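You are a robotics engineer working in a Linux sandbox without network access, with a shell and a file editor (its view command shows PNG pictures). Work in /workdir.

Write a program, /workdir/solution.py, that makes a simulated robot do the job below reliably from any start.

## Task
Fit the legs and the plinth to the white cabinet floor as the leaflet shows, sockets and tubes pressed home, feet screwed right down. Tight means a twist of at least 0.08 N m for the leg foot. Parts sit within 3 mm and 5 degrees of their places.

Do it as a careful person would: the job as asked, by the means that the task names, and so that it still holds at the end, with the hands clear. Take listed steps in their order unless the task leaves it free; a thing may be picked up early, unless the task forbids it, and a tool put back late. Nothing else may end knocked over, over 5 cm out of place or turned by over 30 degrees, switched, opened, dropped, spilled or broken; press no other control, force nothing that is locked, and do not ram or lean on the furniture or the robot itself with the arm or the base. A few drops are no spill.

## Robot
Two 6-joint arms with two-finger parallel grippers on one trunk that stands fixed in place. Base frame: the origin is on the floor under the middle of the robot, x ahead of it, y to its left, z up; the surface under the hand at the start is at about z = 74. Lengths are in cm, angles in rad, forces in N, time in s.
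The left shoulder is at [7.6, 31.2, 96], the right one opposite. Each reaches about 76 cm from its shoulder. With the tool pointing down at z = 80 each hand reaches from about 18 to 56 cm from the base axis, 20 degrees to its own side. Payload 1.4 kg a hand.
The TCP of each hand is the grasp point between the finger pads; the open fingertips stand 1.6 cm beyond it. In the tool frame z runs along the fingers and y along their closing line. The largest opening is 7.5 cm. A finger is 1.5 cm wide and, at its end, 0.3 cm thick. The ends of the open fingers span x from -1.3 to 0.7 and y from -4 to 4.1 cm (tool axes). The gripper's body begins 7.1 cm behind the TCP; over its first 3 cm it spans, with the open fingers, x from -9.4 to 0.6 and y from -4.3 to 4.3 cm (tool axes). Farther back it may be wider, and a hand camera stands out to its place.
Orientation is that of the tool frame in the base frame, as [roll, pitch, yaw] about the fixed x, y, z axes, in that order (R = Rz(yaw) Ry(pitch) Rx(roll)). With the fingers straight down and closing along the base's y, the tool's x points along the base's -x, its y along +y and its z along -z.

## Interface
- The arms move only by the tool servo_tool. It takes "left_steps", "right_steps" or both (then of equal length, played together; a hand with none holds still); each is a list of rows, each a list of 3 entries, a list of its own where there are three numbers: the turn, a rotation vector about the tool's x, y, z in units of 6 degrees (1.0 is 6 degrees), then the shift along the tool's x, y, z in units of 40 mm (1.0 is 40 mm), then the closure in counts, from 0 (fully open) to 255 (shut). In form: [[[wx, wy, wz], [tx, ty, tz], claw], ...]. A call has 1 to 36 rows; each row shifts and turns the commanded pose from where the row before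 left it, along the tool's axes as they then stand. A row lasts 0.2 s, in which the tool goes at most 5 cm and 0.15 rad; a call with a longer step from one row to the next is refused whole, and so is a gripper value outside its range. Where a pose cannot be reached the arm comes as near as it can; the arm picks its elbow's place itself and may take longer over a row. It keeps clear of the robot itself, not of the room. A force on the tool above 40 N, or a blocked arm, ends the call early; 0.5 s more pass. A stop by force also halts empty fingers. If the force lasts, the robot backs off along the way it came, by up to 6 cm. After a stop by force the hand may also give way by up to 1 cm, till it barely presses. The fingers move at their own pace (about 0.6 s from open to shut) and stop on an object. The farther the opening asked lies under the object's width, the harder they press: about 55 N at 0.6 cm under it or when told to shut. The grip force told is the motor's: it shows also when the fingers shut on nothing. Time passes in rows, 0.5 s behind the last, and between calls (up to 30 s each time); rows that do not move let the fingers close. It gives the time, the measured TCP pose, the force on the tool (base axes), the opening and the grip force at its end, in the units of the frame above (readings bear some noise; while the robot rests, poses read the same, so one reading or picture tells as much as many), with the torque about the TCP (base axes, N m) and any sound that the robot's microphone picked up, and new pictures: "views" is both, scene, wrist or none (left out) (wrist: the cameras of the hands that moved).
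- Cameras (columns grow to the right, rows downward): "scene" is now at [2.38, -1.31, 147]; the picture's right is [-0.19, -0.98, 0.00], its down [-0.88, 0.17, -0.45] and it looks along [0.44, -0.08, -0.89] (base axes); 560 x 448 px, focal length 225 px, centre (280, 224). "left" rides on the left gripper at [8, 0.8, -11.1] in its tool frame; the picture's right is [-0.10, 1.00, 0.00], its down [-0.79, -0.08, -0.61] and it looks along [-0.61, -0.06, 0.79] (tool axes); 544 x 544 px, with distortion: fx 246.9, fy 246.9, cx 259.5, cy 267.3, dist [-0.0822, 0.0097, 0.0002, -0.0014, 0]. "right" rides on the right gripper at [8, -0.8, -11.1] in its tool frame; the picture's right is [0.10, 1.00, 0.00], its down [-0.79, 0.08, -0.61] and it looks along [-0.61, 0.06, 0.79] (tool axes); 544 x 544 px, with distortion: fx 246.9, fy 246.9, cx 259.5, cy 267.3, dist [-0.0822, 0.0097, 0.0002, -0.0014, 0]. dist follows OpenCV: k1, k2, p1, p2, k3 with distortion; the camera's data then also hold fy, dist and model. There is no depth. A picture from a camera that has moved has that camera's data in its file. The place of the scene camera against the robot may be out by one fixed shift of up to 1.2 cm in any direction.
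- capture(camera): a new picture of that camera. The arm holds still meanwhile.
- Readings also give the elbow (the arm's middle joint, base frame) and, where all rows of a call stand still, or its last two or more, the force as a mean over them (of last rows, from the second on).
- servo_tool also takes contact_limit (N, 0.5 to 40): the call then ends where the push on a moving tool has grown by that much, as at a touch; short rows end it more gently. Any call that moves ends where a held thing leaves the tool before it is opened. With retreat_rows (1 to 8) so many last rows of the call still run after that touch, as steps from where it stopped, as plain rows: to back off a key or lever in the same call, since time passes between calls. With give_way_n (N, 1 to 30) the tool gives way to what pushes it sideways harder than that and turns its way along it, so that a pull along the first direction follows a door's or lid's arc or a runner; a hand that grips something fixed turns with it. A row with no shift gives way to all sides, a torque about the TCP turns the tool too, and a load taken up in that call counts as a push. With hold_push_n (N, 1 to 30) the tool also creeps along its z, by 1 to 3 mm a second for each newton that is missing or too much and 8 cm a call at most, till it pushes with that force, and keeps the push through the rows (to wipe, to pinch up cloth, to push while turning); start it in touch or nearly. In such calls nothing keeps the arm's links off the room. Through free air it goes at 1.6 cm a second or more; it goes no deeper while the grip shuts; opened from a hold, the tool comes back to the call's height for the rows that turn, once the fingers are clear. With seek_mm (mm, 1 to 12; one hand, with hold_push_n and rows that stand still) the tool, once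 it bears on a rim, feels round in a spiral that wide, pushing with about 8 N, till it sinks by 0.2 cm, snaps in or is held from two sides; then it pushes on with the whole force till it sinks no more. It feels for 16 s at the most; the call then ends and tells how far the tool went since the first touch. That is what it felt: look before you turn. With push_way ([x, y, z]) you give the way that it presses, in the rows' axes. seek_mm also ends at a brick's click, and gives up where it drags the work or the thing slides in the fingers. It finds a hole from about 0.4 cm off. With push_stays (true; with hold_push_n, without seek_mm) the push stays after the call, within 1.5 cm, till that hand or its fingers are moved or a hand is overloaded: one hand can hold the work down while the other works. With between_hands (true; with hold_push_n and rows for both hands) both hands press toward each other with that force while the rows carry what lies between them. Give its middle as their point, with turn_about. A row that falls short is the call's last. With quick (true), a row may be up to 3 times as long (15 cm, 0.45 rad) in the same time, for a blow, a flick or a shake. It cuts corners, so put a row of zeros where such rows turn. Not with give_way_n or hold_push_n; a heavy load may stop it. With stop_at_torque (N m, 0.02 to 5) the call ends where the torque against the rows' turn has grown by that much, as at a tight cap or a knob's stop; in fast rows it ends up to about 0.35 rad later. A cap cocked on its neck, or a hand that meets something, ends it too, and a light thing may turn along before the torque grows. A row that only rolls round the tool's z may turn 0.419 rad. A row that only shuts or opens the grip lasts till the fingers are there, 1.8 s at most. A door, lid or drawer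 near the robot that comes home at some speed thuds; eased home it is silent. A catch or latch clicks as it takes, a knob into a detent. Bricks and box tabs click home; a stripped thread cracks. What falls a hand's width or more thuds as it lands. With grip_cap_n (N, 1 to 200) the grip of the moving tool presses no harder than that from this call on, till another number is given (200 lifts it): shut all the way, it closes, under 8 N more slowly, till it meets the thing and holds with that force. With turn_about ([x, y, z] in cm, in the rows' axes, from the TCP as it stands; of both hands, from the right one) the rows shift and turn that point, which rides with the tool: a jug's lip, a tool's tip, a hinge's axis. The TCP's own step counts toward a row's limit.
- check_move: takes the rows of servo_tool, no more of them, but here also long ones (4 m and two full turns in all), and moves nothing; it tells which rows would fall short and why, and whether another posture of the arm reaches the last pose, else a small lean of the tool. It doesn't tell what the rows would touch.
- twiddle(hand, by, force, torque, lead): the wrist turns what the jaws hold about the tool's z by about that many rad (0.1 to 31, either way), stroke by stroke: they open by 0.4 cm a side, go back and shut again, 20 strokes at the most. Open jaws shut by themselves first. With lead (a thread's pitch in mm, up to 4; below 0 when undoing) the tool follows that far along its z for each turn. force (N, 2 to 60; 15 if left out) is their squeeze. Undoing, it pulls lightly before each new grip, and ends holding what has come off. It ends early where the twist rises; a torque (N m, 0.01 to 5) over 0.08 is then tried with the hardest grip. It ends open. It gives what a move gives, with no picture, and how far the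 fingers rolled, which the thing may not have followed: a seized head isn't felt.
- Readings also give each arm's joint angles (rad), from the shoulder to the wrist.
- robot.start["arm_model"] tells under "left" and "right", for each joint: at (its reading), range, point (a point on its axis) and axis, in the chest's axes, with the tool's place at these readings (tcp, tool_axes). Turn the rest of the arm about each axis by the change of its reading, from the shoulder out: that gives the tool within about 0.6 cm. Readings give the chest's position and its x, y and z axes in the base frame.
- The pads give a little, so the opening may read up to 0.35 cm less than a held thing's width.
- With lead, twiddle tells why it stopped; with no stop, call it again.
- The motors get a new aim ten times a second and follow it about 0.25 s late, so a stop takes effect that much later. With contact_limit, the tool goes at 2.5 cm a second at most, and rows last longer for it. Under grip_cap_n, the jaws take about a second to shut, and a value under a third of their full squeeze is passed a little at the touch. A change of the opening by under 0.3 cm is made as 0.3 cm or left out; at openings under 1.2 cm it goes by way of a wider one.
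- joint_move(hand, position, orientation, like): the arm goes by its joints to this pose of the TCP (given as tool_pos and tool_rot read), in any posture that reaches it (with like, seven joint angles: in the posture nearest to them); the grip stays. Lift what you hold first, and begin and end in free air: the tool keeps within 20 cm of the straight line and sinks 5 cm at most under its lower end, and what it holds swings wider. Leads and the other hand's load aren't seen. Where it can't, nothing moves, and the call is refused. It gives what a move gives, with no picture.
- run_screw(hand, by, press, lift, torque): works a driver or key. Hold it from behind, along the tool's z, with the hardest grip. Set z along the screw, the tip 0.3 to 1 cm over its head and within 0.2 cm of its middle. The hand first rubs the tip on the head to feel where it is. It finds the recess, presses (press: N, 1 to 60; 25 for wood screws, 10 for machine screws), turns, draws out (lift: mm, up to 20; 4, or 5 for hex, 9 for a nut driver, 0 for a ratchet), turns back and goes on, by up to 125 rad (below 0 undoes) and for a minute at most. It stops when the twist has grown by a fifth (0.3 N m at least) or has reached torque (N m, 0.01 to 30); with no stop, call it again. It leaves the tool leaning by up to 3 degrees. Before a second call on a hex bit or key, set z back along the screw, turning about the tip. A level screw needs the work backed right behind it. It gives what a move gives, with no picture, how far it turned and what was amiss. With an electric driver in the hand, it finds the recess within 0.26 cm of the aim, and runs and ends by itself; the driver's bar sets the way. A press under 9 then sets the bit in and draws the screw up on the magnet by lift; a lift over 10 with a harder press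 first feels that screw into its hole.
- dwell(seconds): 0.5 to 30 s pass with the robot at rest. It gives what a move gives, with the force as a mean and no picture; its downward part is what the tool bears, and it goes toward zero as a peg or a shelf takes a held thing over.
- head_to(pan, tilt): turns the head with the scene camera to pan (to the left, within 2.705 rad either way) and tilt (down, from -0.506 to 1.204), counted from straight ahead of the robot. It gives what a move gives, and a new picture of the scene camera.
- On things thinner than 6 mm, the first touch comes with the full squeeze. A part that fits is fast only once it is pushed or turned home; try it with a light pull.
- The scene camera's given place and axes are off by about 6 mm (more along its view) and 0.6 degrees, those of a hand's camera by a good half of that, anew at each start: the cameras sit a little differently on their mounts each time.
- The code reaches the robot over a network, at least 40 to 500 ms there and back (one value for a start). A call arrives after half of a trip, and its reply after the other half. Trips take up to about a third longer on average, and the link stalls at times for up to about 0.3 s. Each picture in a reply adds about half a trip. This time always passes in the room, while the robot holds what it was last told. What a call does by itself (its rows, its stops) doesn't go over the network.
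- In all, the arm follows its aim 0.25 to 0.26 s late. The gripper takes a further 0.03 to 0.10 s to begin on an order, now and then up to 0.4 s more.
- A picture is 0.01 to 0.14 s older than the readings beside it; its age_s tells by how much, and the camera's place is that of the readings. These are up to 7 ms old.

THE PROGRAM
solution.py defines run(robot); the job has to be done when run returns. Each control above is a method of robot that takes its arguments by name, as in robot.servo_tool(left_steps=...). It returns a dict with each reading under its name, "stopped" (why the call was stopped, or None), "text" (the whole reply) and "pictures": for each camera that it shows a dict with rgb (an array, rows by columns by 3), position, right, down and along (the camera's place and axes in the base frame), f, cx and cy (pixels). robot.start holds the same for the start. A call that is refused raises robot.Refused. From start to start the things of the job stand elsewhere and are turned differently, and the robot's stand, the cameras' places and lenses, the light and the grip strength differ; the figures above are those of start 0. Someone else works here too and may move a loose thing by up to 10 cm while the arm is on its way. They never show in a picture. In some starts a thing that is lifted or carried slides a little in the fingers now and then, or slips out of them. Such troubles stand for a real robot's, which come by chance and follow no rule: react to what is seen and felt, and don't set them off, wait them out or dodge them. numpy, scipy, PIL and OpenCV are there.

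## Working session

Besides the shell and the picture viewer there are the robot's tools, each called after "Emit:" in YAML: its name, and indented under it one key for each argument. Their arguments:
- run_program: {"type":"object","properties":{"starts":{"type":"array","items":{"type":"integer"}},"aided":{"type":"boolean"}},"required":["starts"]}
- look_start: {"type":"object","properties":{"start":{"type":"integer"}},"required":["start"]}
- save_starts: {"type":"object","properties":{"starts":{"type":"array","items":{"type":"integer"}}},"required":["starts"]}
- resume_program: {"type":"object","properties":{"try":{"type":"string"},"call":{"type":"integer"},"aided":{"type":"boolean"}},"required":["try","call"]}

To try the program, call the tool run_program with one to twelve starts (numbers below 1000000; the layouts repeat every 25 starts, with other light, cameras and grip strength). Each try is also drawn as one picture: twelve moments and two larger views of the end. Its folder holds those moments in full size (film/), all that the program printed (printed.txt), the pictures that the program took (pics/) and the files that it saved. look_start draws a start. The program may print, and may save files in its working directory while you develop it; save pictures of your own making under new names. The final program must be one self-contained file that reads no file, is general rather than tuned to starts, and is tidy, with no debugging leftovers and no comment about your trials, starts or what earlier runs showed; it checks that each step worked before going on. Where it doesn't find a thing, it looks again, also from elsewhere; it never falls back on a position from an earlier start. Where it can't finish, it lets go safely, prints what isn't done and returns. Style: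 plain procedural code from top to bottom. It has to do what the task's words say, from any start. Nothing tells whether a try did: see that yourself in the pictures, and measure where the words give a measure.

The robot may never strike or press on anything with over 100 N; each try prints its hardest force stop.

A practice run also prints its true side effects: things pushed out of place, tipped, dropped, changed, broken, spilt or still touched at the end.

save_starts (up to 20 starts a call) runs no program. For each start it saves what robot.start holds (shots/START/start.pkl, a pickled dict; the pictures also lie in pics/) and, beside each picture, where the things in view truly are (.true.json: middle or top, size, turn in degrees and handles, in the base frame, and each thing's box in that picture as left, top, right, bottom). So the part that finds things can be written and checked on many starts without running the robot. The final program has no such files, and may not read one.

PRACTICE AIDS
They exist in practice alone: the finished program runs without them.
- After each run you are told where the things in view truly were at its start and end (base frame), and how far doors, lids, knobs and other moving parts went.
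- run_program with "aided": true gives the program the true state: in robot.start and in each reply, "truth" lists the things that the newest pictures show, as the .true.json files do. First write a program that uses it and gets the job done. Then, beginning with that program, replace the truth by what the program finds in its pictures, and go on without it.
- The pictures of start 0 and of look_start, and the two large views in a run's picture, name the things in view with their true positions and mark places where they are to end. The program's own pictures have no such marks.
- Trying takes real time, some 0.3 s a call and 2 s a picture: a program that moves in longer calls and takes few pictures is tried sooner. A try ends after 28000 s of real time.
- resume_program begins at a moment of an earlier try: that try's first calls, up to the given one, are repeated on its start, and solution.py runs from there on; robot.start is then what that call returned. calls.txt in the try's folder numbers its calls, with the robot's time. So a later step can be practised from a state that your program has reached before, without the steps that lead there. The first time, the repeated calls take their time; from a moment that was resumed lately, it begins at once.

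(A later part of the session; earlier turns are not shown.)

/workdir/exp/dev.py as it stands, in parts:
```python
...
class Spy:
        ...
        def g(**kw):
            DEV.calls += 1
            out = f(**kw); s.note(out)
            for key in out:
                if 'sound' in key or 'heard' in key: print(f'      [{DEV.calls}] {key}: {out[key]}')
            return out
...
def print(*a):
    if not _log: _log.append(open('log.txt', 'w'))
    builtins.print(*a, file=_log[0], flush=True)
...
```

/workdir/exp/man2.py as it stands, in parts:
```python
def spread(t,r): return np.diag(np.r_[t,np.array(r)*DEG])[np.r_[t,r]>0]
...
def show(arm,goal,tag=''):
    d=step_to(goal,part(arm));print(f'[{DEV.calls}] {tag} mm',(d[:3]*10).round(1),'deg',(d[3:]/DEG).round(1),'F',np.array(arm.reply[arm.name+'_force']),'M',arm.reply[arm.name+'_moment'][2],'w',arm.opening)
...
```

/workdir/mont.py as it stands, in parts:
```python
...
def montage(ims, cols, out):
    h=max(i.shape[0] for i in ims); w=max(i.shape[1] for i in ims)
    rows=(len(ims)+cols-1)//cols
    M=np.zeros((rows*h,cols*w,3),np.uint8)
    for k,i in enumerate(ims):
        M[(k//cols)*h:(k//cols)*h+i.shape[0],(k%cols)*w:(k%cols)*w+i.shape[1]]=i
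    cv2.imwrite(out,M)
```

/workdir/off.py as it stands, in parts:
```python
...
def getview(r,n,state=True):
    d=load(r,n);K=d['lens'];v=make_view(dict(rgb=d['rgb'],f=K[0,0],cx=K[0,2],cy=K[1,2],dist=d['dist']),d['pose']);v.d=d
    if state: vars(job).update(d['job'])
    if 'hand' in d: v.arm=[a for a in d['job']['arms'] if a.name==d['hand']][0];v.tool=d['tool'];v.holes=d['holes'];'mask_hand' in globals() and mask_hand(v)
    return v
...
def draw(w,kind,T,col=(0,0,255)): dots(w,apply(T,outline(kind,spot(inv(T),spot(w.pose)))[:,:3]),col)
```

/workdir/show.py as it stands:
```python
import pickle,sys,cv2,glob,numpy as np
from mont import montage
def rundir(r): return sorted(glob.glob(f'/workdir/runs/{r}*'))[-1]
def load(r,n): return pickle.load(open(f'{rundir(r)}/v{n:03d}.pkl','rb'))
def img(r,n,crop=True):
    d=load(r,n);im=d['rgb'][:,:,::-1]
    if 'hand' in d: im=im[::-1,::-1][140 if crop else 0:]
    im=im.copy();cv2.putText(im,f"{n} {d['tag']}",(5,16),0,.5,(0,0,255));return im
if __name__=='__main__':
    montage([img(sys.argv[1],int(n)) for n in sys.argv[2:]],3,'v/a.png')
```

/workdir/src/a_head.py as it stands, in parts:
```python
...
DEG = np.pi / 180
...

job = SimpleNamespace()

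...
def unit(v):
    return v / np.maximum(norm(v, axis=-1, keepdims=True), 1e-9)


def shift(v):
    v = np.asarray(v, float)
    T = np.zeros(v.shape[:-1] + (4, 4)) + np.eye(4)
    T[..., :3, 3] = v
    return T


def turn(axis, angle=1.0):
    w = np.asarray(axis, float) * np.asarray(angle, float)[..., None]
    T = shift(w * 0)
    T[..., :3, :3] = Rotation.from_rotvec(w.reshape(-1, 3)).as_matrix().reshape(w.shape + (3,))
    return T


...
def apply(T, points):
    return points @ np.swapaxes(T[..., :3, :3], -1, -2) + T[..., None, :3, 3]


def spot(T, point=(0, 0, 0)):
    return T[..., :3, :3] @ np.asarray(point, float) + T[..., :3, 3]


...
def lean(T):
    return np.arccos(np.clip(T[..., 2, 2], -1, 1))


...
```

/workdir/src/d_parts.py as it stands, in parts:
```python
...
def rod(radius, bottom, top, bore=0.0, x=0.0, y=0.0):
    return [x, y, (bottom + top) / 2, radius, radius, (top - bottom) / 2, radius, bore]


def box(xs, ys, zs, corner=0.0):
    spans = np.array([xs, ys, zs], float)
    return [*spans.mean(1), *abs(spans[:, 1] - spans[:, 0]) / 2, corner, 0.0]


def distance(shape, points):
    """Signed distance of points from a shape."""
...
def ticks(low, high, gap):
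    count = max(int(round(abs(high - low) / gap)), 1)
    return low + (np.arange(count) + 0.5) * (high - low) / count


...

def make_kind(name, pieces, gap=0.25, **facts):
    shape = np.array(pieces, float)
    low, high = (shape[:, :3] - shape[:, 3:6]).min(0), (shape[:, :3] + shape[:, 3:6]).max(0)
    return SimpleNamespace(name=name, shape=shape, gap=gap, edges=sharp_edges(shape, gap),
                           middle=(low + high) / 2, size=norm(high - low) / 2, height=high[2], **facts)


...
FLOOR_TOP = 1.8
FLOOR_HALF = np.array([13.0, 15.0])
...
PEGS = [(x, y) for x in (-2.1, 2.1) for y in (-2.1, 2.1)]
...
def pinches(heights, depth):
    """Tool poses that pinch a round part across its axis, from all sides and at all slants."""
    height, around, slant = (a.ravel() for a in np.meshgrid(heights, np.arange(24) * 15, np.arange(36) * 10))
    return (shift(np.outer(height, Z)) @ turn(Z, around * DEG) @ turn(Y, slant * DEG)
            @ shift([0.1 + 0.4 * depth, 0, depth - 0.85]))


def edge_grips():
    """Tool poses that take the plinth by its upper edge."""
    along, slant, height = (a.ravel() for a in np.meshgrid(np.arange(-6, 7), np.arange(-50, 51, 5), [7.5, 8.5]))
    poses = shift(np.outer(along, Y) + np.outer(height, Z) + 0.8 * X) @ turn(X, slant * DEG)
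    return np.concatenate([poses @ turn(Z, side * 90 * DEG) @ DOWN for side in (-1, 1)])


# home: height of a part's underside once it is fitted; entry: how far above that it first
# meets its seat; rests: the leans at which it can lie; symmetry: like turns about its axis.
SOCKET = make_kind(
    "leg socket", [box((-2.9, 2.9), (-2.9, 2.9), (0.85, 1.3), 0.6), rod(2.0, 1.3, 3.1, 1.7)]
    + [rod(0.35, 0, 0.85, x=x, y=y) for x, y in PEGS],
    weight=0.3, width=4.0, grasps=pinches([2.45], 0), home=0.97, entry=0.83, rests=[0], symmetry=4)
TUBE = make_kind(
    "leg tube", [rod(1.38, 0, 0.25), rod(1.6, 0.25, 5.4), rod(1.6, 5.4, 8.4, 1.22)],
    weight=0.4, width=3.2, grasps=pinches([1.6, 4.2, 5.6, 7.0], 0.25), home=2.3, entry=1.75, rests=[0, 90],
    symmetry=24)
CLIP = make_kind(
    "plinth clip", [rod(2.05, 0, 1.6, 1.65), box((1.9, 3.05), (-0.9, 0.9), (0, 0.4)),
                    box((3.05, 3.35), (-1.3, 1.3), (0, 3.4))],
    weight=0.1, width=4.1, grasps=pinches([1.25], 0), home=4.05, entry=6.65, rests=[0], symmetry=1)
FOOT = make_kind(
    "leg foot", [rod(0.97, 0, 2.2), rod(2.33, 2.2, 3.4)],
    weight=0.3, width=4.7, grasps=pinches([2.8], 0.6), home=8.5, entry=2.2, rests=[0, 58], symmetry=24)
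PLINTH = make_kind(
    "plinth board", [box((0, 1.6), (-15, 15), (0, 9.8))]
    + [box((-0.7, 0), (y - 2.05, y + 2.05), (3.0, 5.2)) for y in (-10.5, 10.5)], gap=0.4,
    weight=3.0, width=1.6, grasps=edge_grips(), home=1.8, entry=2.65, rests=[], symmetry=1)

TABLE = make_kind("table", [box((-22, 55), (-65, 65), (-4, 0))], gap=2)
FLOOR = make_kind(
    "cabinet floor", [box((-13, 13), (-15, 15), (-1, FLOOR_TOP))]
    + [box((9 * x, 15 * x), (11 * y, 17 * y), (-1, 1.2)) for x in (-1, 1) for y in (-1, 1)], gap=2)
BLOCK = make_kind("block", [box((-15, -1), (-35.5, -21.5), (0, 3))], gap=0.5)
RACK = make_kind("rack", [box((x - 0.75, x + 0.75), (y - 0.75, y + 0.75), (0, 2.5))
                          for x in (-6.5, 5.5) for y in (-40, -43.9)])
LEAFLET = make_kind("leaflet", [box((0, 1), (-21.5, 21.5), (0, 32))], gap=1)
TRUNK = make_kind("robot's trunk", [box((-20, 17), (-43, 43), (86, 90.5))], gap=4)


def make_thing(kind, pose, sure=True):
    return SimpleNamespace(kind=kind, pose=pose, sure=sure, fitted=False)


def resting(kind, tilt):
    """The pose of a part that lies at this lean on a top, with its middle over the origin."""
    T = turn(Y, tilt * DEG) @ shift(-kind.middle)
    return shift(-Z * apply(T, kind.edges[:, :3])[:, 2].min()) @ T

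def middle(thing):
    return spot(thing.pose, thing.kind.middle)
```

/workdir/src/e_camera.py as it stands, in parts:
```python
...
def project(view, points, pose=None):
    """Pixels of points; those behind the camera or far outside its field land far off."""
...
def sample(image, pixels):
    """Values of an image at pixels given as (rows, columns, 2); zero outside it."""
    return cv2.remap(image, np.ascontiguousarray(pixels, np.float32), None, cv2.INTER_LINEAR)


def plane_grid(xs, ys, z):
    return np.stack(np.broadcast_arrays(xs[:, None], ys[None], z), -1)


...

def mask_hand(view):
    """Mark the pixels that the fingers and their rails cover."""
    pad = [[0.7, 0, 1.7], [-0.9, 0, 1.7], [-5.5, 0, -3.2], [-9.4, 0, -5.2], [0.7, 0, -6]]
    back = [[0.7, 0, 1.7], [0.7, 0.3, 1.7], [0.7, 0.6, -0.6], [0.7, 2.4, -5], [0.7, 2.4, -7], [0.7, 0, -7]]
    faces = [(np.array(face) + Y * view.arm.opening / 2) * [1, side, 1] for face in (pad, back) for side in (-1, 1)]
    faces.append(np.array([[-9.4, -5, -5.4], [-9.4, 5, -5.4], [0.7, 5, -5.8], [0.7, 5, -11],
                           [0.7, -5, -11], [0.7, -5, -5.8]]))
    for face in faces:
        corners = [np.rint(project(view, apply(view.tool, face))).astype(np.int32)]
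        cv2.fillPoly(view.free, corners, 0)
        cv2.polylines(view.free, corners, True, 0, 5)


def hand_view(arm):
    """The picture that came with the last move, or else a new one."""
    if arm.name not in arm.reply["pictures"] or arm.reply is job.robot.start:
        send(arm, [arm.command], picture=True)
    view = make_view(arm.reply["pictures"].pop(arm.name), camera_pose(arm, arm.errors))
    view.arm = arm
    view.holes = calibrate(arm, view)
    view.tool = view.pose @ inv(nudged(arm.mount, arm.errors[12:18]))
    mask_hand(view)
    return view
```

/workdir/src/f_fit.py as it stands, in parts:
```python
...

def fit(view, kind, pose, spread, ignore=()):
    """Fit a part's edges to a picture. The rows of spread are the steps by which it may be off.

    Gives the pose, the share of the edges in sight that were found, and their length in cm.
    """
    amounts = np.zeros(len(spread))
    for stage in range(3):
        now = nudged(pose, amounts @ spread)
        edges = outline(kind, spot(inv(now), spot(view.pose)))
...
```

View /workdir/v/a.png

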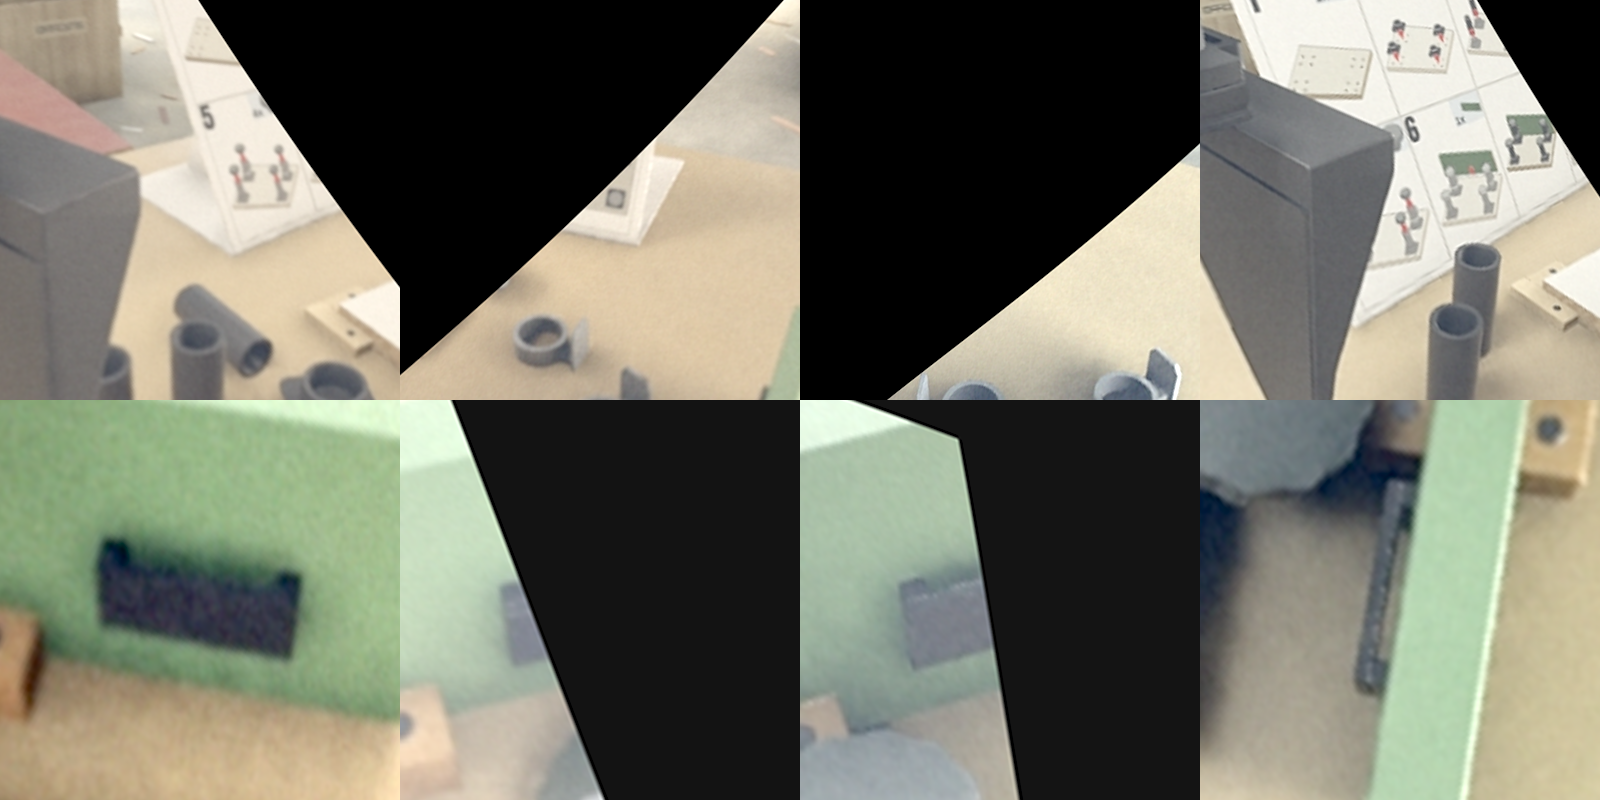

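```bash
cd /workdir && python3 - <<'E'
import re
p='src/d_parts.py';s=open(p).read()
s=s.replace('''def make_kind(name, pieces, gap=0.25, **facts):''','''def rims(prism, bore=False):
    """Points round the lower and the upper rim of a prism, or of its bore."""
    angles = ticks(0, 2 * np.pi, np.pi / 8)
    ways = np.c_[np.cos(angles), np.sin(angles), 0 * angles]
    rim = prism[7] * ways if bore else np.sign(ways) * (prism[3:6] - prism[6]) + prism[6] * ways
    return prism[:3] + np.array([rim - prism[5] * Z, rim + prism[5] * Z])


def make_kind(name, pieces, gap=0.25, **facts):''')
a=s.index('# home: height');b=s.index('def middle(thing)')
s=s[:a]+'''# home: height of a part's underside once it is fitted; entry: how far above that it first
# meets its seat; lies: lean and roll of the ways it can lie; rests: how many of these are
# safe to put it down in; symmetry: like turns about its axis.
SOCKET = make_kind(
    "leg socket", [rod(2.0, 1.3, 3.1, 1.7), box((-2.9, 2.9), (-2.9, 2.9), (0.85, 1.3), 0.6)]
    + [rod(0.35, 0, 0.85, x=x, y=y) for x, y in PEGS],
    count=4, weight=0.3, width=4.0, grasps=pinches([2.45], 0), home=0.97, entry=0.83, symmetry=4,
    lies=[(0, 0), (62, 0), (117, 0), (180, 0)], rests=1)
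TUBE = make_kind(
    "leg tube", [rod(1.6, 5.4, 8.4, 1.22), rod(1.6, 0.25, 5.4), rod(1.38, 0, 0.25)],
    count=4, weight=0.4, width=3.2, grasps=pinches([1.6, 4.2, 5.6, 7.0], 0.25), home=2.3, entry=1.75, symmetry=24,
    lies=[(0, 0), (90, 0), (180, 0)], rests=2)
CLIP = make_kind(
    "plinth clip", [rod(2.05, 0, 1.6, 1.65), box((1.9, 3.05), (-0.9, 0.9), (0, 0.4)),
                    box((3.05, 3.35), (-1.3, 1.3), (0, 3.4))],
    count=2, weight=0.1, width=4.1, grasps=pinches([1.25], 0), home=4.05, entry=6.65, symmetry=1,
    lies=[(0, 0), (90, 0), (90, 76), (90, -76), (161, 0)], rests=1)
FOOT = make_kind(
    "leg foot", [rod(0.97, 0, 2.2), rod(2.33, 2.2, 3.4)],
    count=4, weight=0.3, width=4.7, grasps=pinches([2.8], 0.6), home=8.5, entry=2.2, symmetry=24,
    lies=[(58, 0), (0, 0), (180, 0)], rests=2)
PLINTH = make_kind(
    "plinth board", [box((0, 1.6), (-15, 15), (0, 9.8))]
    + [box((-0.7, 0), (y - 2.05, y + 2.05), (3.0, 5.2)) for y in (-10.5, 10.5)], gap=0.4,
    count=1, weight=3.0, width=1.6, grasps=edge_grips(), home=1.8, entry=2.65, symmetry=1, lies=[(0, 0)], rests=0)
SMALL_PARTS = [SOCKET, TUBE, CLIP, FOOT]

FLOOR = make_kind("cabinet floor", [box((-13, 13), (-15, 15), (0, FLOOR_TOP))], gap=2)
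STOPS = make_kind("floor's stops", [box((9 * x, 15 * x), (11 * y, 17 * y), (0, 1.2))
                                    for x in (-1, 1) for y in (-1, 1)], gap=2)
BLOCK = make_kind("block", [[x, y, 1.5, 3, 3, 1.5, 0, 1.2] for x in (-4, 4) for y in (-4, 4)]
                  + [box((-7, 7), (-1, 1), (0, 3)), box((-1, 1), (-7, 7), (0, 3))], gap=0.5, symmetry=4)
RACK = make_kind("rack", [box((x - 0.75, x + 0.75), (y - 0.75, y + 0.75), (0, 2.5))
                          for x in (-1.15, 2.75) for y in (-6, 6)])
LEAFLET = make_kind("leaflet", [box((0.68 * z, 19), (-21.5, 21.5), (max(z - 1.5, 0), z + 1.5))
                                for z in range(0, 28, 3)], gap=4, symmetry=1)
TRUNK = make_kind("robot's trunk", [box((-20, 17), (-43, 43), (86, 90.5))], gap=4)


def make_thing(kind, pose, sure=True):
    return SimpleNamespace(kind=kind, pose=pose, sure=sure, fitted=False)


def resting(kind, lie=(0, 0), step=15):
    """The poses of a part that lies this way on a top, with its middle over the origin."""
    T = turn(Y, lie[0] * DEG) @ turn(Z, lie[1] * DEG) @ shift(-kind.middle)
    yaws = np.arange(0, 360 if lie[0] % 180 else 360 / kind.symmetry, step)
    return turn(Z, yaws * DEG) @ shift(-Z * apply(T, kind.edges[:, :3])[:, 2].min()) @ T


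'''+s[b:]
open(p,'w').write(s)
p='src/e_camera.py';s=open(p).read()
a=s.index('def mask_hand');b=s.index('def hand_view')
s=s[:a]+'''def mask_hand(view):
    """Mark the pixels that the fingers and their rails cover."""
    finger = np.array([[0.7, 0, 1.7], [-0.9, 0, 1.7], [-4.5, 0, -2.2], [-7.5, 0, -5], [0.7, 0.3, 1.7],
                       [0.7, 2.4, -5], [0.7, 2.4, -7], [0.7, 0, -7]]) + Y * view.arm.opening / 2
    rails = np.array([[x, y, z] for x, z in [(-9.4, -4), (0.7, -5.8), (0.7, -12)] for y in (-5, 5)])
    for solid in (finger, finger * [1, -1, 1], rails):
        corners = cv2.convexHull(np.rint(project(view, apply(view.tool, solid))).astype(np.int32))
        cv2.fillConvexPoly(view.free, corners, 0)
        cv2.polylines(view.free, [corners], True, 0, 5)


'''+s[b:]
open(p,'w').write(s)
E
cat > src/g_find.py <<'E'
# ---------------------------------------------------------------- finding things
# Pictures are laid out on one map at the height of the cabinet floor. A thing is where its
# silhouettes from all these points of view cover its colour best.

CELL = 0.2
MAP = plane_grid(np.arange(-44, 64, CELL), np.arange(-80, 80, CELL), FLOOR_TOP).astype(np.float32)


def cells(view, points):
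    """Column and row of the map in which points appear."""
    eye = spot(view.pose)
    flat = eye + (points - eye) * (eye[2] - FLOOR_TOP) / np.maximum(eye[2] - points[..., 2:], 1.0)
    return ((flat - MAP[0, 0])[..., 1::-1] / CELL).astype(np.float32)


def silhouette(view, shape, pose, corner=(0, 0), size=MAP.shape[1::-1]):
    mask = np.zeros(size[::-1], np.uint8)
    for prism in shape:
        outer = cv2.convexHull(cells(view, apply(pose, rims(prism))).reshape(-1, 2))
        cv2.fillConvexPoly(mask, np.int32((outer - corner) * 16), 1, shift=4)
        if prism[7]:
            area, gap = cv2.intersectConvexConvex(*cells(view, apply(pose, rims(prism, bore=True))))
            if area > 1:
                cv2.fillConvexPoly(mask, np.int32((gap - corner) * 16), 0, shift=4)
    return mask


def widened(mask, by):
    cross = np.ones((2 * int(abs(by) / CELL) + 1,) * 2, np.uint8)
    return (cv2.dilate if by > 0 else cv2.erode)(mask.astype(np.uint8), cross) > 0


def chart(view):
    """Lay a picture out on the map: how light, warm and red each cell is, and its weight.

    Grey is what lies between the picture's darkest shades and the cabinet floor's white.
    """
    pixels = project(view, MAP)
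    colours = sample(view.smooth, pixels)
    light = colours.mean(2) + 1
    steep = unit(spot(view.pose) - MAP)[..., 2]
    view.weight = np.float32((sample(view.free, pixels) > 0.99) * np.clip(1.6 * steep - 0.6, 0, 1))
    view.board = silhouette(view, FLOOR.shape, np.eye(4))
    board = widened(view.board, -2) & (view.weight > 0.2)
    camera = view.arm.name if view.arm else "scene"
    if board.sum() * CELL ** 2 > 60:
        job.whites[camera] = np.percentile(colours[board], 70, axis=0)
    white = job.whites.get(camera, np.full(3, 180.0))
    shades = view.smooth[::4, ::4].reshape(-1, 3)
    black = np.median(shades[shades.sum(1).argsort()[len(shades) // 20:len(shades) // 7]], 0)
    grey = black + np.multiply.outer(light - black.mean(), (white - black) / (white - black).mean())
    tint = np.float32((colours - grey) / light[..., None])
    view.light = np.float32(light / white.mean())
    view.warm, view.red = tint[..., 0] - tint[..., 2], tint[..., 0] - tint[..., 1]
    return view


def agreed(views, signs):
    """The mean, over the views that see a cell, of their signs for and against."""
    return sum(signs) / (sum(view.weight * (sign != 0) for view, sign in zip(views, signs)) + 0.2)


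def best_match(views, signs, kind, poses, reach):
    """Shift each pose by up to reach; give the merit, covered area and pose of the best."""
    best, steps = (-np.inf, 0, None), int(reach / CELL)
    for pose in poses:
        merits, area = np.zeros((2 * steps + 1,) * 2, np.float32), 0
        for view, sign in zip(views, signs):
            extent = cells(view, apply(pose, kind.edges[::3, :3]))
            limits = (steps, np.array(MAP.shape[1::-1]) - steps)
            low, high = np.clip([extent.min(0) - 2, extent.max(0) + 3], *limits).astype(int)
            patch = sign[low[1] - steps:high[1] + steps, low[0] - steps:high[0] + steps]
            if (high > low).all() and patch.any():
                mask = silhouette(view, kind.shape, pose, low, high - low).astype(np.float32)
                merits += cv2.matchTemplate(patch, mask, cv2.TM_CCORR)
                area += np.sum(mask * abs(patch[steps:-steps, steps:-steps]))
        _, merit, _, (column, row) = cv2.minMaxLoc(merits)
        if merit * CELL ** 2 > best[0]:
            best = (merit * CELL ** 2, area * CELL ** 2, shift(np.array([row - steps, column - steps, 0]) * CELL) @ pose)
    return best


def find_large(views, kind, colour):
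    """The pose of a large upright thing whose colour stands out, or None."""
    signs = [np.clip(colour(view), -1, 1) * view.weight * job.table_top for view in views]
    count, _, stats, middles = cv2.connectedComponentsWithStats(np.uint8(agreed(views, signs) > 0.3))
    if count < 2 or stats[1:, 4].max() * CELL ** 2 < 12:
        return None
    column, row = middles[1 + stats[1:, 4].argmax()].astype(int)
    useful = np.argsort([-np.maximum(sign, 0).sum() for sign in signs])[:5]
    views, signs = [views[k] for k in useful], [signs[k] for k in useful]
    _, _, pose = best_match(views, signs, kind, shift(MAP[row, column] * [1, 1, 0]) @ resting(kind), 8)
    for step in (4, 1):
        centre = shift(spot(pose, kind.middle))
        merit, area, pose = best_match(
            views, signs, kind, centre @ turn(Z, np.arange(-3, 4) * step * DEG) @ inv(centre) @ pose, step)
    return pose if merit > 0.3 * area else None


def find_bench(views):
    """Find the table and the large things on it; the first view is the scene camera's."""
    wood = (views[0].warm > 0.15) | (views[0].board > 0)
    eye = spot(views[0].pose)
    spans = []
    for axis, share in enumerate([wood[:, abs(MAP[0, :, 1]) < 50].mean(1), wood[abs(MAP[:, 0, 0]) < 18].mean(0)]):
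        line = MAP[:, 0, 0] if axis == 0 else MAP[0, :, 1]
        line = eye[axis] + (line - eye[axis]) * eye[2] / (eye[2] - FLOOR_TOP)
        gain = np.cumsum(share - 0.4)
        spans.append((line[gain[line < 0].argmin()], line[gain.argmax()]))
    table = make_kind("table", [box(*spans, (-3, 0))], gap=4)
    job.bench = [make_thing(kind, np.eye(4)) for kind in (table, FLOOR, STOPS)] + [make_thing(TRUNK, job.base)]
    job.table_top = distance(table.shape, MAP * [1, 1, 0]) <= 0
    beside = np.float32(~widened(views[0].board, 3))
    for kind, colour in [(BLOCK, lambda view: (view.red - 0.33 * view.warm - 0.045) / 0.02),
                         (LEAFLET, lambda view: np.minimum(0.13 - view.warm, view.light - 0.5) / 0.07 * beside),
                         (PLINTH, lambda view: (-0.04 - view.red) / 0.04)]:
        pose = find_large(views, kind, colour)
        if pose is not None:
            job.bench.append(make_thing(RACK if kind is PLINTH else kind, pose))
            if kind is PLINTH:
                job.things.append(make_thing(kind, pose))


def part_signs(view):
    """For each cell: above zero where a small part shows, below where none does."""
    sign = np.clip((0.11 - view.warm) / 0.07, -1, 1)
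    sign = np.where(widened(view.board, 0.5), np.minimum(sign, np.clip((0.75 - view.light) / 0.12, -1, 1)), sign)
    doubtful = ~widened(silhouette(view, job.bench[0].kind.shape, np.eye(4)), -1)
    for thing in job.bench[3:] + job.things:
        mask = silhouette(view, thing.kind.shape, thing.pose)
        if thing.kind in (BLOCK, RACK):
            sign[(mask > 0) & (sign < 0)] *= 0.3
        else:
            doubtful |= widened(mask, 0.3 + 0.02 * thing.kind.size)
    return np.float32(np.where(doubtful, np.minimum(sign, 0), sign) * view.weight)


def levels_near(place):
    """The heights at which a part near this place may rest."""
    levels = set()
    for point in place * [1, 1, 0] + 0.5 * Z + 1.5 * np.array([X, -X, Y, -Y]):
        under = [item.kind for item in job.bench if item.kind in (FLOOR, BLOCK)
                 and (abs(spot(inv(item.pose), point)) < abs(item.kind.edges[:, :3]).max(0)).all()]
        levels |= {0} if not under else {FLOOR_TOP} if under[0] is FLOOR else {3.0, 0.8}
    return levels


def guess_part(views, signs, place):
    """The small part that best explains a spot on the map: its merit, area, kind and pose."""
    row, column = np.rint((place - MAP[0, 0])[:2] / CELL).astype(int)
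    useful = np.argsort([-abs(sign[row - 20:row + 20, column - 20:column + 20]).sum() for sign in signs])[:5]
    views, signs = [views[k] for k in useful], [signs[k] for k in useful]
    guesses = []
    for level in levels_near(place):
        for kind in SMALL_PARTS:
            for lie in kind.lies:
                if level != 0.8 or (kind is FOOT and lie == (0, 0)):
                    poses = shift([*place[:2], level]) @ resting(kind, lie, 30)
                    guesses.append((*best_match(views, signs, kind, poses, 3), kind))
    guesses.sort(key=lambda guess: -guess[0])
    finals = []
    for _, _, pose, kind in guesses[:6]:
        centre = shift(spot(pose, kind.middle))
        merit, area, pose = best_match(
            views, signs, kind, centre @ turn(Z, np.arange(-3, 4) * 6 * DEG) @ inv(centre) @ pose, 1)
        edges = 0
        for view in views[:3]:
            _, share, length = fit(view, kind, pose, spread([0.15, 0.15, 0], [0, 0, 3]))
            edges += (share - 0.45) * length
        finals.append((merit + EDGE_WORTH * edges, merit, area, kind, pose, edges))
    finals.sort(key=lambda final: -final[0])
    return finals

EDGE_WORTH = 1.0

def find_parts(views):
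    """Find the loose small parts that these views show."""
    signs = [part_signs(view) for view in views]
    untried = widened(job.table_top, 1).astype(np.float32)
    found = []
    while True:
        likely = cv2.GaussianBlur(np.maximum(agreed(views, signs), 0), (0, 0), 1.2 / CELL) * untried
        _, peak, _, (column, row) = cv2.minMaxLoc(likely)
        if peak < 0.17:
            return found
        cv2.circle(untried, (column, row), int(2 / CELL), 0, -1)
        finals = guess_part(views, signs, MAP[row, column])
        total, merit, area, kind, pose, edges = finals[0]
        thing = make_thing(kind, pose)
        thing.finals, thing.peak, thing.ok = finals, peak, merit > 3 and total > 0.3 * area
        found.append(thing)
        if thing.ok:
            job.things.append(thing)
            for view, sign in zip(views, signs):
                sign[widened(silhouette(view, kind.shape, pose), 0.2) & (sign > 0)] = 0
            untried[distance(kind.shape, apply(inv(pose), MAP)) < 0.5] = 0


E
python3 - <<'E'
p='/workdir/src/f_fit.py';s=open(p).read()
s=s.replace('''def fit(view, kind, pose, spread, ignore=()):''','''def spread(shifts, degrees):
    """The steps by which a pose may be off, along and about the work frame's axes."""
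    sizes = np.r_[shifts, np.array(degrees) * DEG]
    return np.diag(sizes)[sizes > 0]


def fit(view, kind, pose, spread, ignore=()):''')
open(p,'w').write(s)
E
sed -i 's/^job = SimpleNamespace()/class Record(SimpleNamespace):\n    """Named values; a record equals only itself."""\n    __eq__, __ne__, __hash__ = object.__eq__, object.__ne__, object.__hash__\n\n\njob = Record()/' src/a_head.py
sed -i 's/SimpleNamespace(/Record(/' src/[b-z]*.py
cat > det.py <<'E'
from off import *
def draw_all(v,things):
    w=SimpleNamespace(pose=v.pose,lens=v.lens*[[2],[2],[1]]+[[0,0,.5],[0,0,.5],[0,0,0]],dist=v.dist,im=cv2.resize(v.rgb.astype(np.uint8)[:,:,::-1],None,fx=2,fy=2))
    for t in things: draw(w,t.kind,t.pose)
    return w.im
ims=[]
for s in sys.argv[1:] or (4,6,8,9,13,16,19,20):
    t0=time.time();V=[getview(f'015_start{s}',n) for n in [15,*range(1,15)]];F=V[0].d['F'];job.whites={};job.things=[];job.base=job.arms[0].shoulder@inv(job.arms[0].root)
    T={(t['name'],tuple(t['centre'])):t for v in V for t in v.d['truth']}.values()
    for v in V: chart(v)
    t1=time.time();find_bench(V);t2=time.time()
    print(s,'table',job.bench[0].kind.edges[:,:2].min(0),job.bench[0].kind.edges[:,:2].max(0),[(b.kind.name,*spot(b.pose)[:2].round(1).tolist(),round(np.arctan2(b.pose[1,0],b.pose[0,0])/DEG)) for b in job.bench[4:]])
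    found=find_parts(V)
    for th in found:
        t=min(T,key=lambda t:norm(t['centre']-F-middle(th)));d=middle(th)-t['centre']+F;good=t['name']==th.kind.name and norm(d)<1.2 and abs(lean(th.pose)/DEG-t['tilt'])<20
        t['seen']=t.get('seen') or (good and th.ok);f=th.finals
        if good!=th.ok or good and f[0][0]-f[1][0]<8 or len(sys.argv)==2: print('  ','ok ' if good==th.ok else 'BAD',th.ok,middle(th).round(1),t['name'],t['tilt'],'d',d.round(1),'pk%.2f'%th.peak,' | '.join('%s%.0f %.0f/%.0f e%.0f'%(g[3].name.split()[1],lean(g[4])/DEG,g[1],g[2],g[5]) for g in f[:3]))
    print('   missed',[(t['name'],(t['centre']-F).round(),t['tilt']) for t in T if not t.get('seen') and t['name'][-4:] not in('loor','oard')],len(job.things),'%.0f %.0f %.0f s'%(t1-t0,t2-t1,time.time()-t2),flush=True)
    ims.append(draw_all(V[0],job.things+job.bench[:1]+job.bench[4:])[60:640,150:1000])
montage(ims,2,'v/a.png')
E
python3 det.py 20
```

```text
20 table [-30.79 -65.97] [53.47 65.04] [('block', -8.0, -28.4, 0), ('leaflet', 28.1, 2.9, 4), ('rack', 0.6, -42.8, 89)]
   ok  True [-2.6 24.   1.6] leg socket 0 d [-0.1  0.1 -0. ] pk0.88 socket0 81/107 e34 | socket180 71/108 e5 | foot0 62/70 e-3
   ok  True [-13.4  29.2   1.6] leg socket 0 d [-0.1  0.2 -0. ] pk0.87 socket0 83/109 e34 | socket180 73/111 e10 | foot58 63/65 e-1
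   ok  True [-15.2  40.    1.6] leg socket 0 d [-0.1  0.2 -0. ] pk0.86 socket0 66/84 e34 | socket180 60/86 e10 | foot58 51/51 e-1
   ok  True [ 6.6 33.4  1.6] leg socket 0 d [-0.1 -0.  -0. ] pk0.86 socket0 60/88 e28 | socket180 54/91 e8 | foot58 58/62 e-4
   BAD True [-26.   56.    1.6] leg socket 0 d [-10.9  16.2  -0. ] pk0.84 tube90 48/48 e-17 | socket180 54/54 e-28 | socket117 51/51 e-25
   ok  True [ 9.8 21.   1.6] leg tube 90 d [-0.1  0.  -0. ] pk0.81 tube90 73/85 e19 | socket62 45/67 e-8 | socket117 50/67 e-16
   ok  True [  7.2 -24.4   1.7] leg foot 0 d [-0.2 -0.1  0. ] pk0.81 foot0 62/67 e17 | foot58 61/67 e4 | foot180 49/61 e-9
   ok  True [18.4 22.2  1.6] leg tube 90 d [-0.5  0.2 -0. ] pk0.77 tube90 59/75 e19 | socket117 45/60 e-17 | socket62 41/56 e-16
   ok  True [-12.8 -19.8   1.7] leg foot 51 d [ 0.8 -0.2 -0.1] pk0.76 foot58 49/54 e0 | foot0 47/53 e2 | foot180 46/53 e-8
   ok  True [ -8.2 -53.    1.7] leg foot 0 d [ 0.  -0.3  0. ] pk0.75 foot0 34/44 e21 | foot58 32/45 e6 | foot180 29/43 e-1
   ok  True [ 17.4 -33.    1.7] leg foot 0 d [ 0.1 -0.2  0. ] pk0.71 foot0 26/35 e20 | foot58 24/37 e6 | clip161 25/30 e-9
   BAD True [-27.8  48.6   1.6] leg socket 0 d [-12.7   8.8  -0. ] pk0.67 tube90 35/38 e-16 | socket180 35/36 e-18 | foot58 25/26 e-14
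   ok  True [11.6 42.6  1.6] leg tube 90 d [ 0.4  0.2 -0. ] pk0.66 tube90 35/59 e25 | socket62 27/42 e-3 | socket117 27/42 e-6
   BAD True [-18.8 -30.4   1.9] plinth clip 0 d [ 0.5 -0.1  0.2] pk0.60 clip90 22/28 e-0 | clip90 24/28 e-3 | foot58 23/30 e-3
   ok  True [ 19.  -17.4   1.7] plinth clip 0 d [0.1 0.  0. ] pk0.59 clip0 16/37 e8 | foot180 17/41 e-4 | clip161 14/33 e-2
   ok  False [-28.2  58.4   1.6] leg socket 0 d [-13.1  18.6  -0. ] pk0.57 tube90 25/24 e-18 | socket180 27/28 e-23 | socket117 26/26 e-24
   ok  True [24.6 33.4  1.6] leg tube 90 d [ 1.   0.3 -0. ] pk0.57 tube90 14/25 e9 | socket117 10/17 e-4 | socket62 10/18 e-5
   ok  False [-28.2  58.4   1.6] leg socket 0 d [-13.1  18.6  -0. ] pk0.53 tube90 25/24 e-18 | socket180 27/28 e-23 | socket117 26/26 e-24
   BAD True [-26.4  61.2   1.6] leg socket 0 d [-11.3  21.4  -0. ] pk0.48 tube90 23/28 e-14 | socket180 27/28 e-23 | socket117 26/26 e-24
   ok  False [-29.  -59.6   1.9] leg foot 0 d [-20.8  -6.9   0.2] pk0.42 clip90 13/13 e-18 | tube90 16/19 e-21 | socket117 15/21 e-27
   ok  False [-26.4  35.6   1.6] leg socket 0 d [-11.3  -4.2  -0. ] pk0.42 tube90 29/58 e-18 | foot180 24/28 e-20 | socket117 28/37 e-26
   ok  False [-28.6 -59.4   1.6] leg foot 0 d [-20.4  -6.7  -0.1] pk0.37 tube90 16/19 e-18 | clip90 13/13 e-18 | socket117 15/19 e-27
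   ok  False [-28.8 -59.    1.6] leg foot 0 d [-20.6  -6.3  -0.1] pk0.36 tube90 16/18 e-18 | socket117 15/20 e-29 | clip90 13/15 e-29
   ok  False [-26.8  53.8   1.6] leg socket 0 d [-11.7  14.   -0. ] pk0.36 tube90 15/15 e-11 | socket180 15/15 e-18 | socket117 12/14 e-20
   ok  False [-26.2  29.8   1.6] leg socket 0 d [-12.9   0.8  -0. ] pk0.31 tube90 20/31 e-22 | clip90 12/16 e-15 | socket117 14/21 e-21
   ok  False [-26.4  35.6   1.6] leg socket 0 d [-11.3  -4.2  -0. ] pk0.29 tube90 29/56 e-19 | socket117 28/37 e-26 | socket180 25/49 e-24
   ok  False [-26.4  35.6   1.6] leg socket 0 d [-11.3  -4.2  -0. ] pk0.29 tube90 29/58 e-18 | foot180 24/28 e-20 | socket117 28/37 e-26
   ok  False [-26.8  53.8   1.6] leg socket 0 d [-11.7  14.   -0. ] pk0.28 tube90 15/15 e-11 | clip90 9/11 e-10 | socket180 13/14 e-19
   ok  False [-26.4  35.6   1.6] leg socket 0 d [-11.3  -4.2  -0. ] pk0.27 tube90 29/58 e-18 | foot180 24/28 e-20 | socket117 28/37 e-26
   ok  False [-26.4  35.6   1.6] leg socket 0 d [-11.3  -4.2  -0. ] pk0.25 tube90 29/58 e-18 | socket180 25/48 e-19 | foot180 24/28 e-20
   ok  False [-28.6 -59.2   1.6] leg foot 0 d [-20.4  -6.5  -0.1] pk0.25 tube90 16/19 e-21 | socket117 15/20 e-27 | clip90 13/15 e-29
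   ok  False [-26.8  54.    1.6] leg socket 0 d [-11.7  14.2  -0. ] pk0.25 tube90 14/13 e-14 | socket180 15/15 e-18 | socket117 12/14 e-20
   ok  False [-26.8  53.8   1.6] leg socket 0 d [-11.7  14.   -0. ] pk0.25 tube90 15/15 e-11 | socket180 15/15 e-18 | socket117 12/14 e-20
   ok  False [-28.6  25.    4.2] leg socket 0 d [-15.3  -4.    2.6] pk0.24 tube180 12/15 e-13 | tube90 16/31 e-21 | socket180 14/32 e-26
   ok  False [-29.  -59.6   1.9] leg foot 0 d [-20.8  -6.9   0.2] pk0.24 clip90 13/13 e-18 | tube90 16/19 e-21 | socket117 15/20 e-27
   ok  False [-28.8 -59.    1.6] leg foot 0 d [-20.6  -6.3  -0.1] pk0.24 tube90 16/18 e-18 | socket117 15/20 e-27 | socket180 14/24 e-29
   ok  False [-26.4  35.6   1.6] leg socket 0 d [-11.3  -4.2  -0. ] pk0.23 tube90 29/58 e-18 | foot180 24/28 e-20 | socket117 28/37 e-26
   ok  False [-27.8  39.    1.7] leg socket 0 d [-12.7  -0.8   0.1] pk0.22 foot58 12/28 e-12 | tube90 20/51 e-21 | socket62 18/43 e-21
   ok  False [-26.4  35.6   1.6] leg socket 0 d [-11.3  -4.2  -0. ] pk0.21 tube90 29/60 e-18 | foot180 18/37 e-18 | socket117 25/44 e-26
   ok  False [-26.8  53.8   1.6] leg socket 0 d [-11.7  14.   -0. ] pk0.21 tube90 15/16 e-11 | socket180 15/15 e-18 | socket117 12/12 e-21
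   ok  False [-28.6 -59.2   1.6] leg foot 0 d [-20.4  -6.5  -0.1] pk0.20 tube90 16/19 e-21 | socket117 15/20 e-27 | clip90 13/15 e-29
   ok  False [-26.8  53.8   1.6] leg socket 0 d [-11.7  14.   -0. ] pk0.20 tube90 15/15 e-11 | socket180 15/15 e-18 | clip90 9/10 e-16
   ok  False [-28.6 -59.4   1.6] leg foot 0 d [-20.4  -6.7  -0.1] pk0.19 tube90 16/19 e-18 | clip90 13/13 e-18 | socket117 15/20 e-27
   ok  False [-25.6  31.    1.6] leg socket 0 d [-12.3   2.   -0. ] pk0.19 tube90 26/42 e-18 | socket117 22/34 e-28 | clip90 18/24 e-26
   ok  False [-28.6 -59.4   1.6] leg foot 0 d [-20.4  -6.7  -0.1] pk0.19 tube90 16/18 e-18 | clip90 13/12 e-18 | socket117 16/18 e-27
   ok  False [-26.4  35.6   1.6] leg socket 0 d [-11.3  -4.2  -0. ] pk0.19 tube90 29/58 e-18 | foot180 24/28 e-20 | socket180 25/49 e-24
   ok  False [-26.8  53.8   1.6] leg socket 0 d [-11.7  14.   -0. ] pk0.19 tube90 15/16 e-11 | socket180 15/15 e-18 | clip90 9/10 e-16
   ok  False [-26.4  35.6   1.6] leg socket 0 d [-11.3  -4.2  -0. ] pk0.19 tube90 29/58 e-18 | foot180 24/31 e-18 | socket117 27/38 e-26
   ok  False [-25.2  51.8   1.6] leg socket 0 d [-10.1  12.   -0. ] pk0.18 tube90 10/33 e-6 | foot58 8/16 e-9 | socket180 12/15 e-19
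   ok  False [-29.  -59.6   1.9] leg foot 0 d [-20.8  -6.9   0.2] pk0.17 clip90 13/13 e-18 | tube90 16/19 e-21 | socket117 15/19 e-29
   missed [('plinth clip', array([-19., -30.,   2.]), 0), ('leaflet', array([37.,  3., 13.]), 0)] 18 1 2 35 s
```

```bash
cd /workdir && python3 - <<'E'
p='src/g_find.py';s=open(p).read()
a=s.index("    wood = (views[0].warm");b=s.index("    job.bench = [make_thing(kind, np.eye(4)) for kind in (table")
s=s[:a]+'''    table = find_table(views[0])
'''+s[b:]
s=s.replace('''def find_bench(views):''','''def find_table(view):
    """The table ends at the first long straight edge on each side of the cabinet floor."""
    eye = spot(view.pose)
    looks = cv2.GaussianBlur(np.dstack([np.log(view.light), 2 * view.warm]), (0, 0), 2)
    spans = []
    for axis, line, strip in [(0, MAP[:, 0, 0], looks[:, abs(MAP[0, :, 1]) < 56]),
                              (1, MAP[0, :, 1], looks[abs(MAP[:, 0, 0] - 14) < 34].swapaxes(0, 1))]:
        line = eye[axis] + (line - eye[axis]) * eye[2] / (eye[2] - FLOOR_TOP)
        change = np.percentile(norm(np.gradient(strip, axis=0), axis=2), 30 - 15 * axis, axis=1)
        ends = []
        for side in (-1, 1):
            beyond = change * (side * line > FLOOR_HALF[axis] + 3)
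            ends.append(side * abs(line[beyond >= 0.5 * beyond.max()]).min())
        spans.append(ends)
    return make_kind("table", [box(*spans, (-3, 0))], gap=4)


def find_bench(views):''')
open(p,'w').write(s)
E
sed -i 's/ or len(sys.argv)==2: print/: print/; s/(.loor.,.oard.)/("loor","oard","flet")/' det.py; python3 det.py 2>&1 | cut -c1-190
```

```text
4 table [-21.46 -65.81] [16.06 65.01] [('block', -8.0, -28.4, -1), ('rack', -0.0, -42.8, 89)]
   ok  True [ -0.6 -48.2   1.7] leg foot 0 d [-0.1 -0.   0. ] pk0.71 foot0 23/27 e4 | foot58 23/25 e-2 | clip90 22/25 e-12
   BAD False [ 14.2 -24.8   1.7] plinth clip 0 d [ 0.3 -0.1  0. ] pk0.28 clip0 3/34 e25 | foot58 0/30 e-2 | foot180 -3/40 e-6
   BAD False [ 14.2 -24.8   1.7] plinth clip 0 d [ 0.3 -0.1  0. ] pk0.24 clip0 3/34 e25 | foot58 0/30 e-2 | foot180 -3/39 e-6
   missed [('plinth clip', array([ 14., -25.,   2.]), 0), ('leg foot', array([ 19., -17.,   2.]), 0), ('leg tube', array([ 9., 31.,  4.]), 0), ('leg tube', array([ 9., 36.,  4.]), 0), ('leg 
6 table [-21.47 -64.89] [52.55 64.49] [('block', -8.2, -28.4, 0), ('leaflet', 40.7, -8.2, -169), ('rack', -0.2, -42.8, 90)]
   missed [('plinth clip', array([-20., -27.,   2.]), 0)] 14 1 2 14 s
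8 table [-21.65 -65.27] [54.62 65.13] [('block', -8.0, -28.6, 0), ('leaflet', 26.3, -10.6, 5), ('rack', -0.2, -41.3, -90)]
   ok  True [ 15.4 -48.4   1.7] leg foot 0 d [-0.  -0.2  0. ] pk0.47 foot0 8/9 e2 | foot58 8/10 e-0 | clip90 8/8 e-6
   BAD False [ 19.2 -31.8   1.7] plinth clip 0 d [ 0.6 -0.5  0. ] pk0.23 clip0 -1/24 e11 | foot58 1/21 e-5 | clip161 -1/25 e-4
   BAD False [ 19.2 -31.8   1.7] plinth clip 0 d [ 0.6 -0.5  0. ] pk0.17 clip0 -1/24 e11 | foot58 1/21 e-5 | clip161 -1/25 e-4
   missed [('plinth clip', array([ 19., -31.,   2.]), 0)] 14 1 2 14 s
9 table [-20.4  -65.73] [52.6  64.68] [('block', -8.2, -28.6, -2), ('leaflet', 22.0, 8.2, 7), ('rack', -0.6, -42.8, 89)]
   ok  True [-12.  -32.6   2.5] leg foot 0 d [-0.1 -0.2  0. ] pk0.66 foot0 29/35 e18 | foot180 30/35 e10 | foot0 29/34 e1
   missed [('leg tube', array([12., 24.,  4.]), 0), ('leg tube', array([ 8., 29.,  4.]), 0)] 13 1 2 12 s
13 table [-20.37 -64.1 ] [51.82 63.66] [('block', -8.0, -28.4, 0), ('leaflet', 20.6, 1.0, 7), ('rack', -0.6, -42.6, 89)]
   BAD True [  2.  -32.4   1.7] leg foot 58 d [ 0.2 -0.2  0. ] pk0.77 foot180 51/59 e-15 | foot58 49/59 e-13 | foot0 45/62 e-13
   BAD False [13.4 48.6  1.6] leg tube 90 d [ 0.3  0.3 -0. ] pk0.28 tube90 7/60 e10 | foot58 5/29 e-13 | clip90 6/40 e-19
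   missed [('leg tube', array([10., 29.,  4.]), 0), ('leg foot', array([  2., -32.,   2.]), 58)] 14 1 2 14 s
16 table [-21.48 -64.66] [52.52 64.68] [('block', -8.0, -28.4, 1), ('leaflet', 24.3, 8.5, 3), ('rack', -0.2, -43.0, 89)]
   ok  True [  3.2 -22.8   1.7] plinth clip 0 d [-0.   0.1  0. ] pk0.68 clip0 39/45 e17 | tube90 67/84 e-15 | foot180 37/49 e-8
   missed [] 15 1 2 17 s
19 table [-21.48 -64.82] [50.66 64.3 ] [('block', -8.0, -28.4, 1), ('leaflet', 26.5, 4.9, -2), ('rack', -0.2, -43.0, 89)]
   ok  True [-20.2 -18.8   1.7] leg foot 0 d [ 0.  -0.2  0. ] pk0.70 foot0 27/33 e11 | foot58 26/31 e5 | foot180 19/31 e-4
   missed [('leg tube', array([ 8., 31.,  4.]), 0), ('leg tube', array([26., 42.,  2.]), 90)] 13 1 2 19 s
20 table [-21.36 -63.71] [16.36 65.04] [('block', -8.0, -28.4, 0), ('leaflet', -12.2, 64.9, 91), ('rack', 0.8, -42.8, 89)]
   ok  True [-12.8 -19.8   1.7] leg foot 51 d [ 0.8 -0.2 -0.1] pk0.76 foot58 49/54 e0 | foot0 47/53 e2 | foot180 46/53 e-8
   BAD True [-18.8 -30.4   1.9] plinth clip 0 d [ 0.5 -0.1  0.2] pk0.59 clip90 21/26 e-0 | clip90 23/26 e-3 | clip90 21/32 e-3
   missed [('plinth clip', array([-19., -30.,   2.]), 0), ('plinth clip', array([ 19., -17.,   2.]), 0), ('leg tube', array([19., 22.,  2.]), 90), ('leg tube', array([24., 33.,  2.]), 90), (
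```

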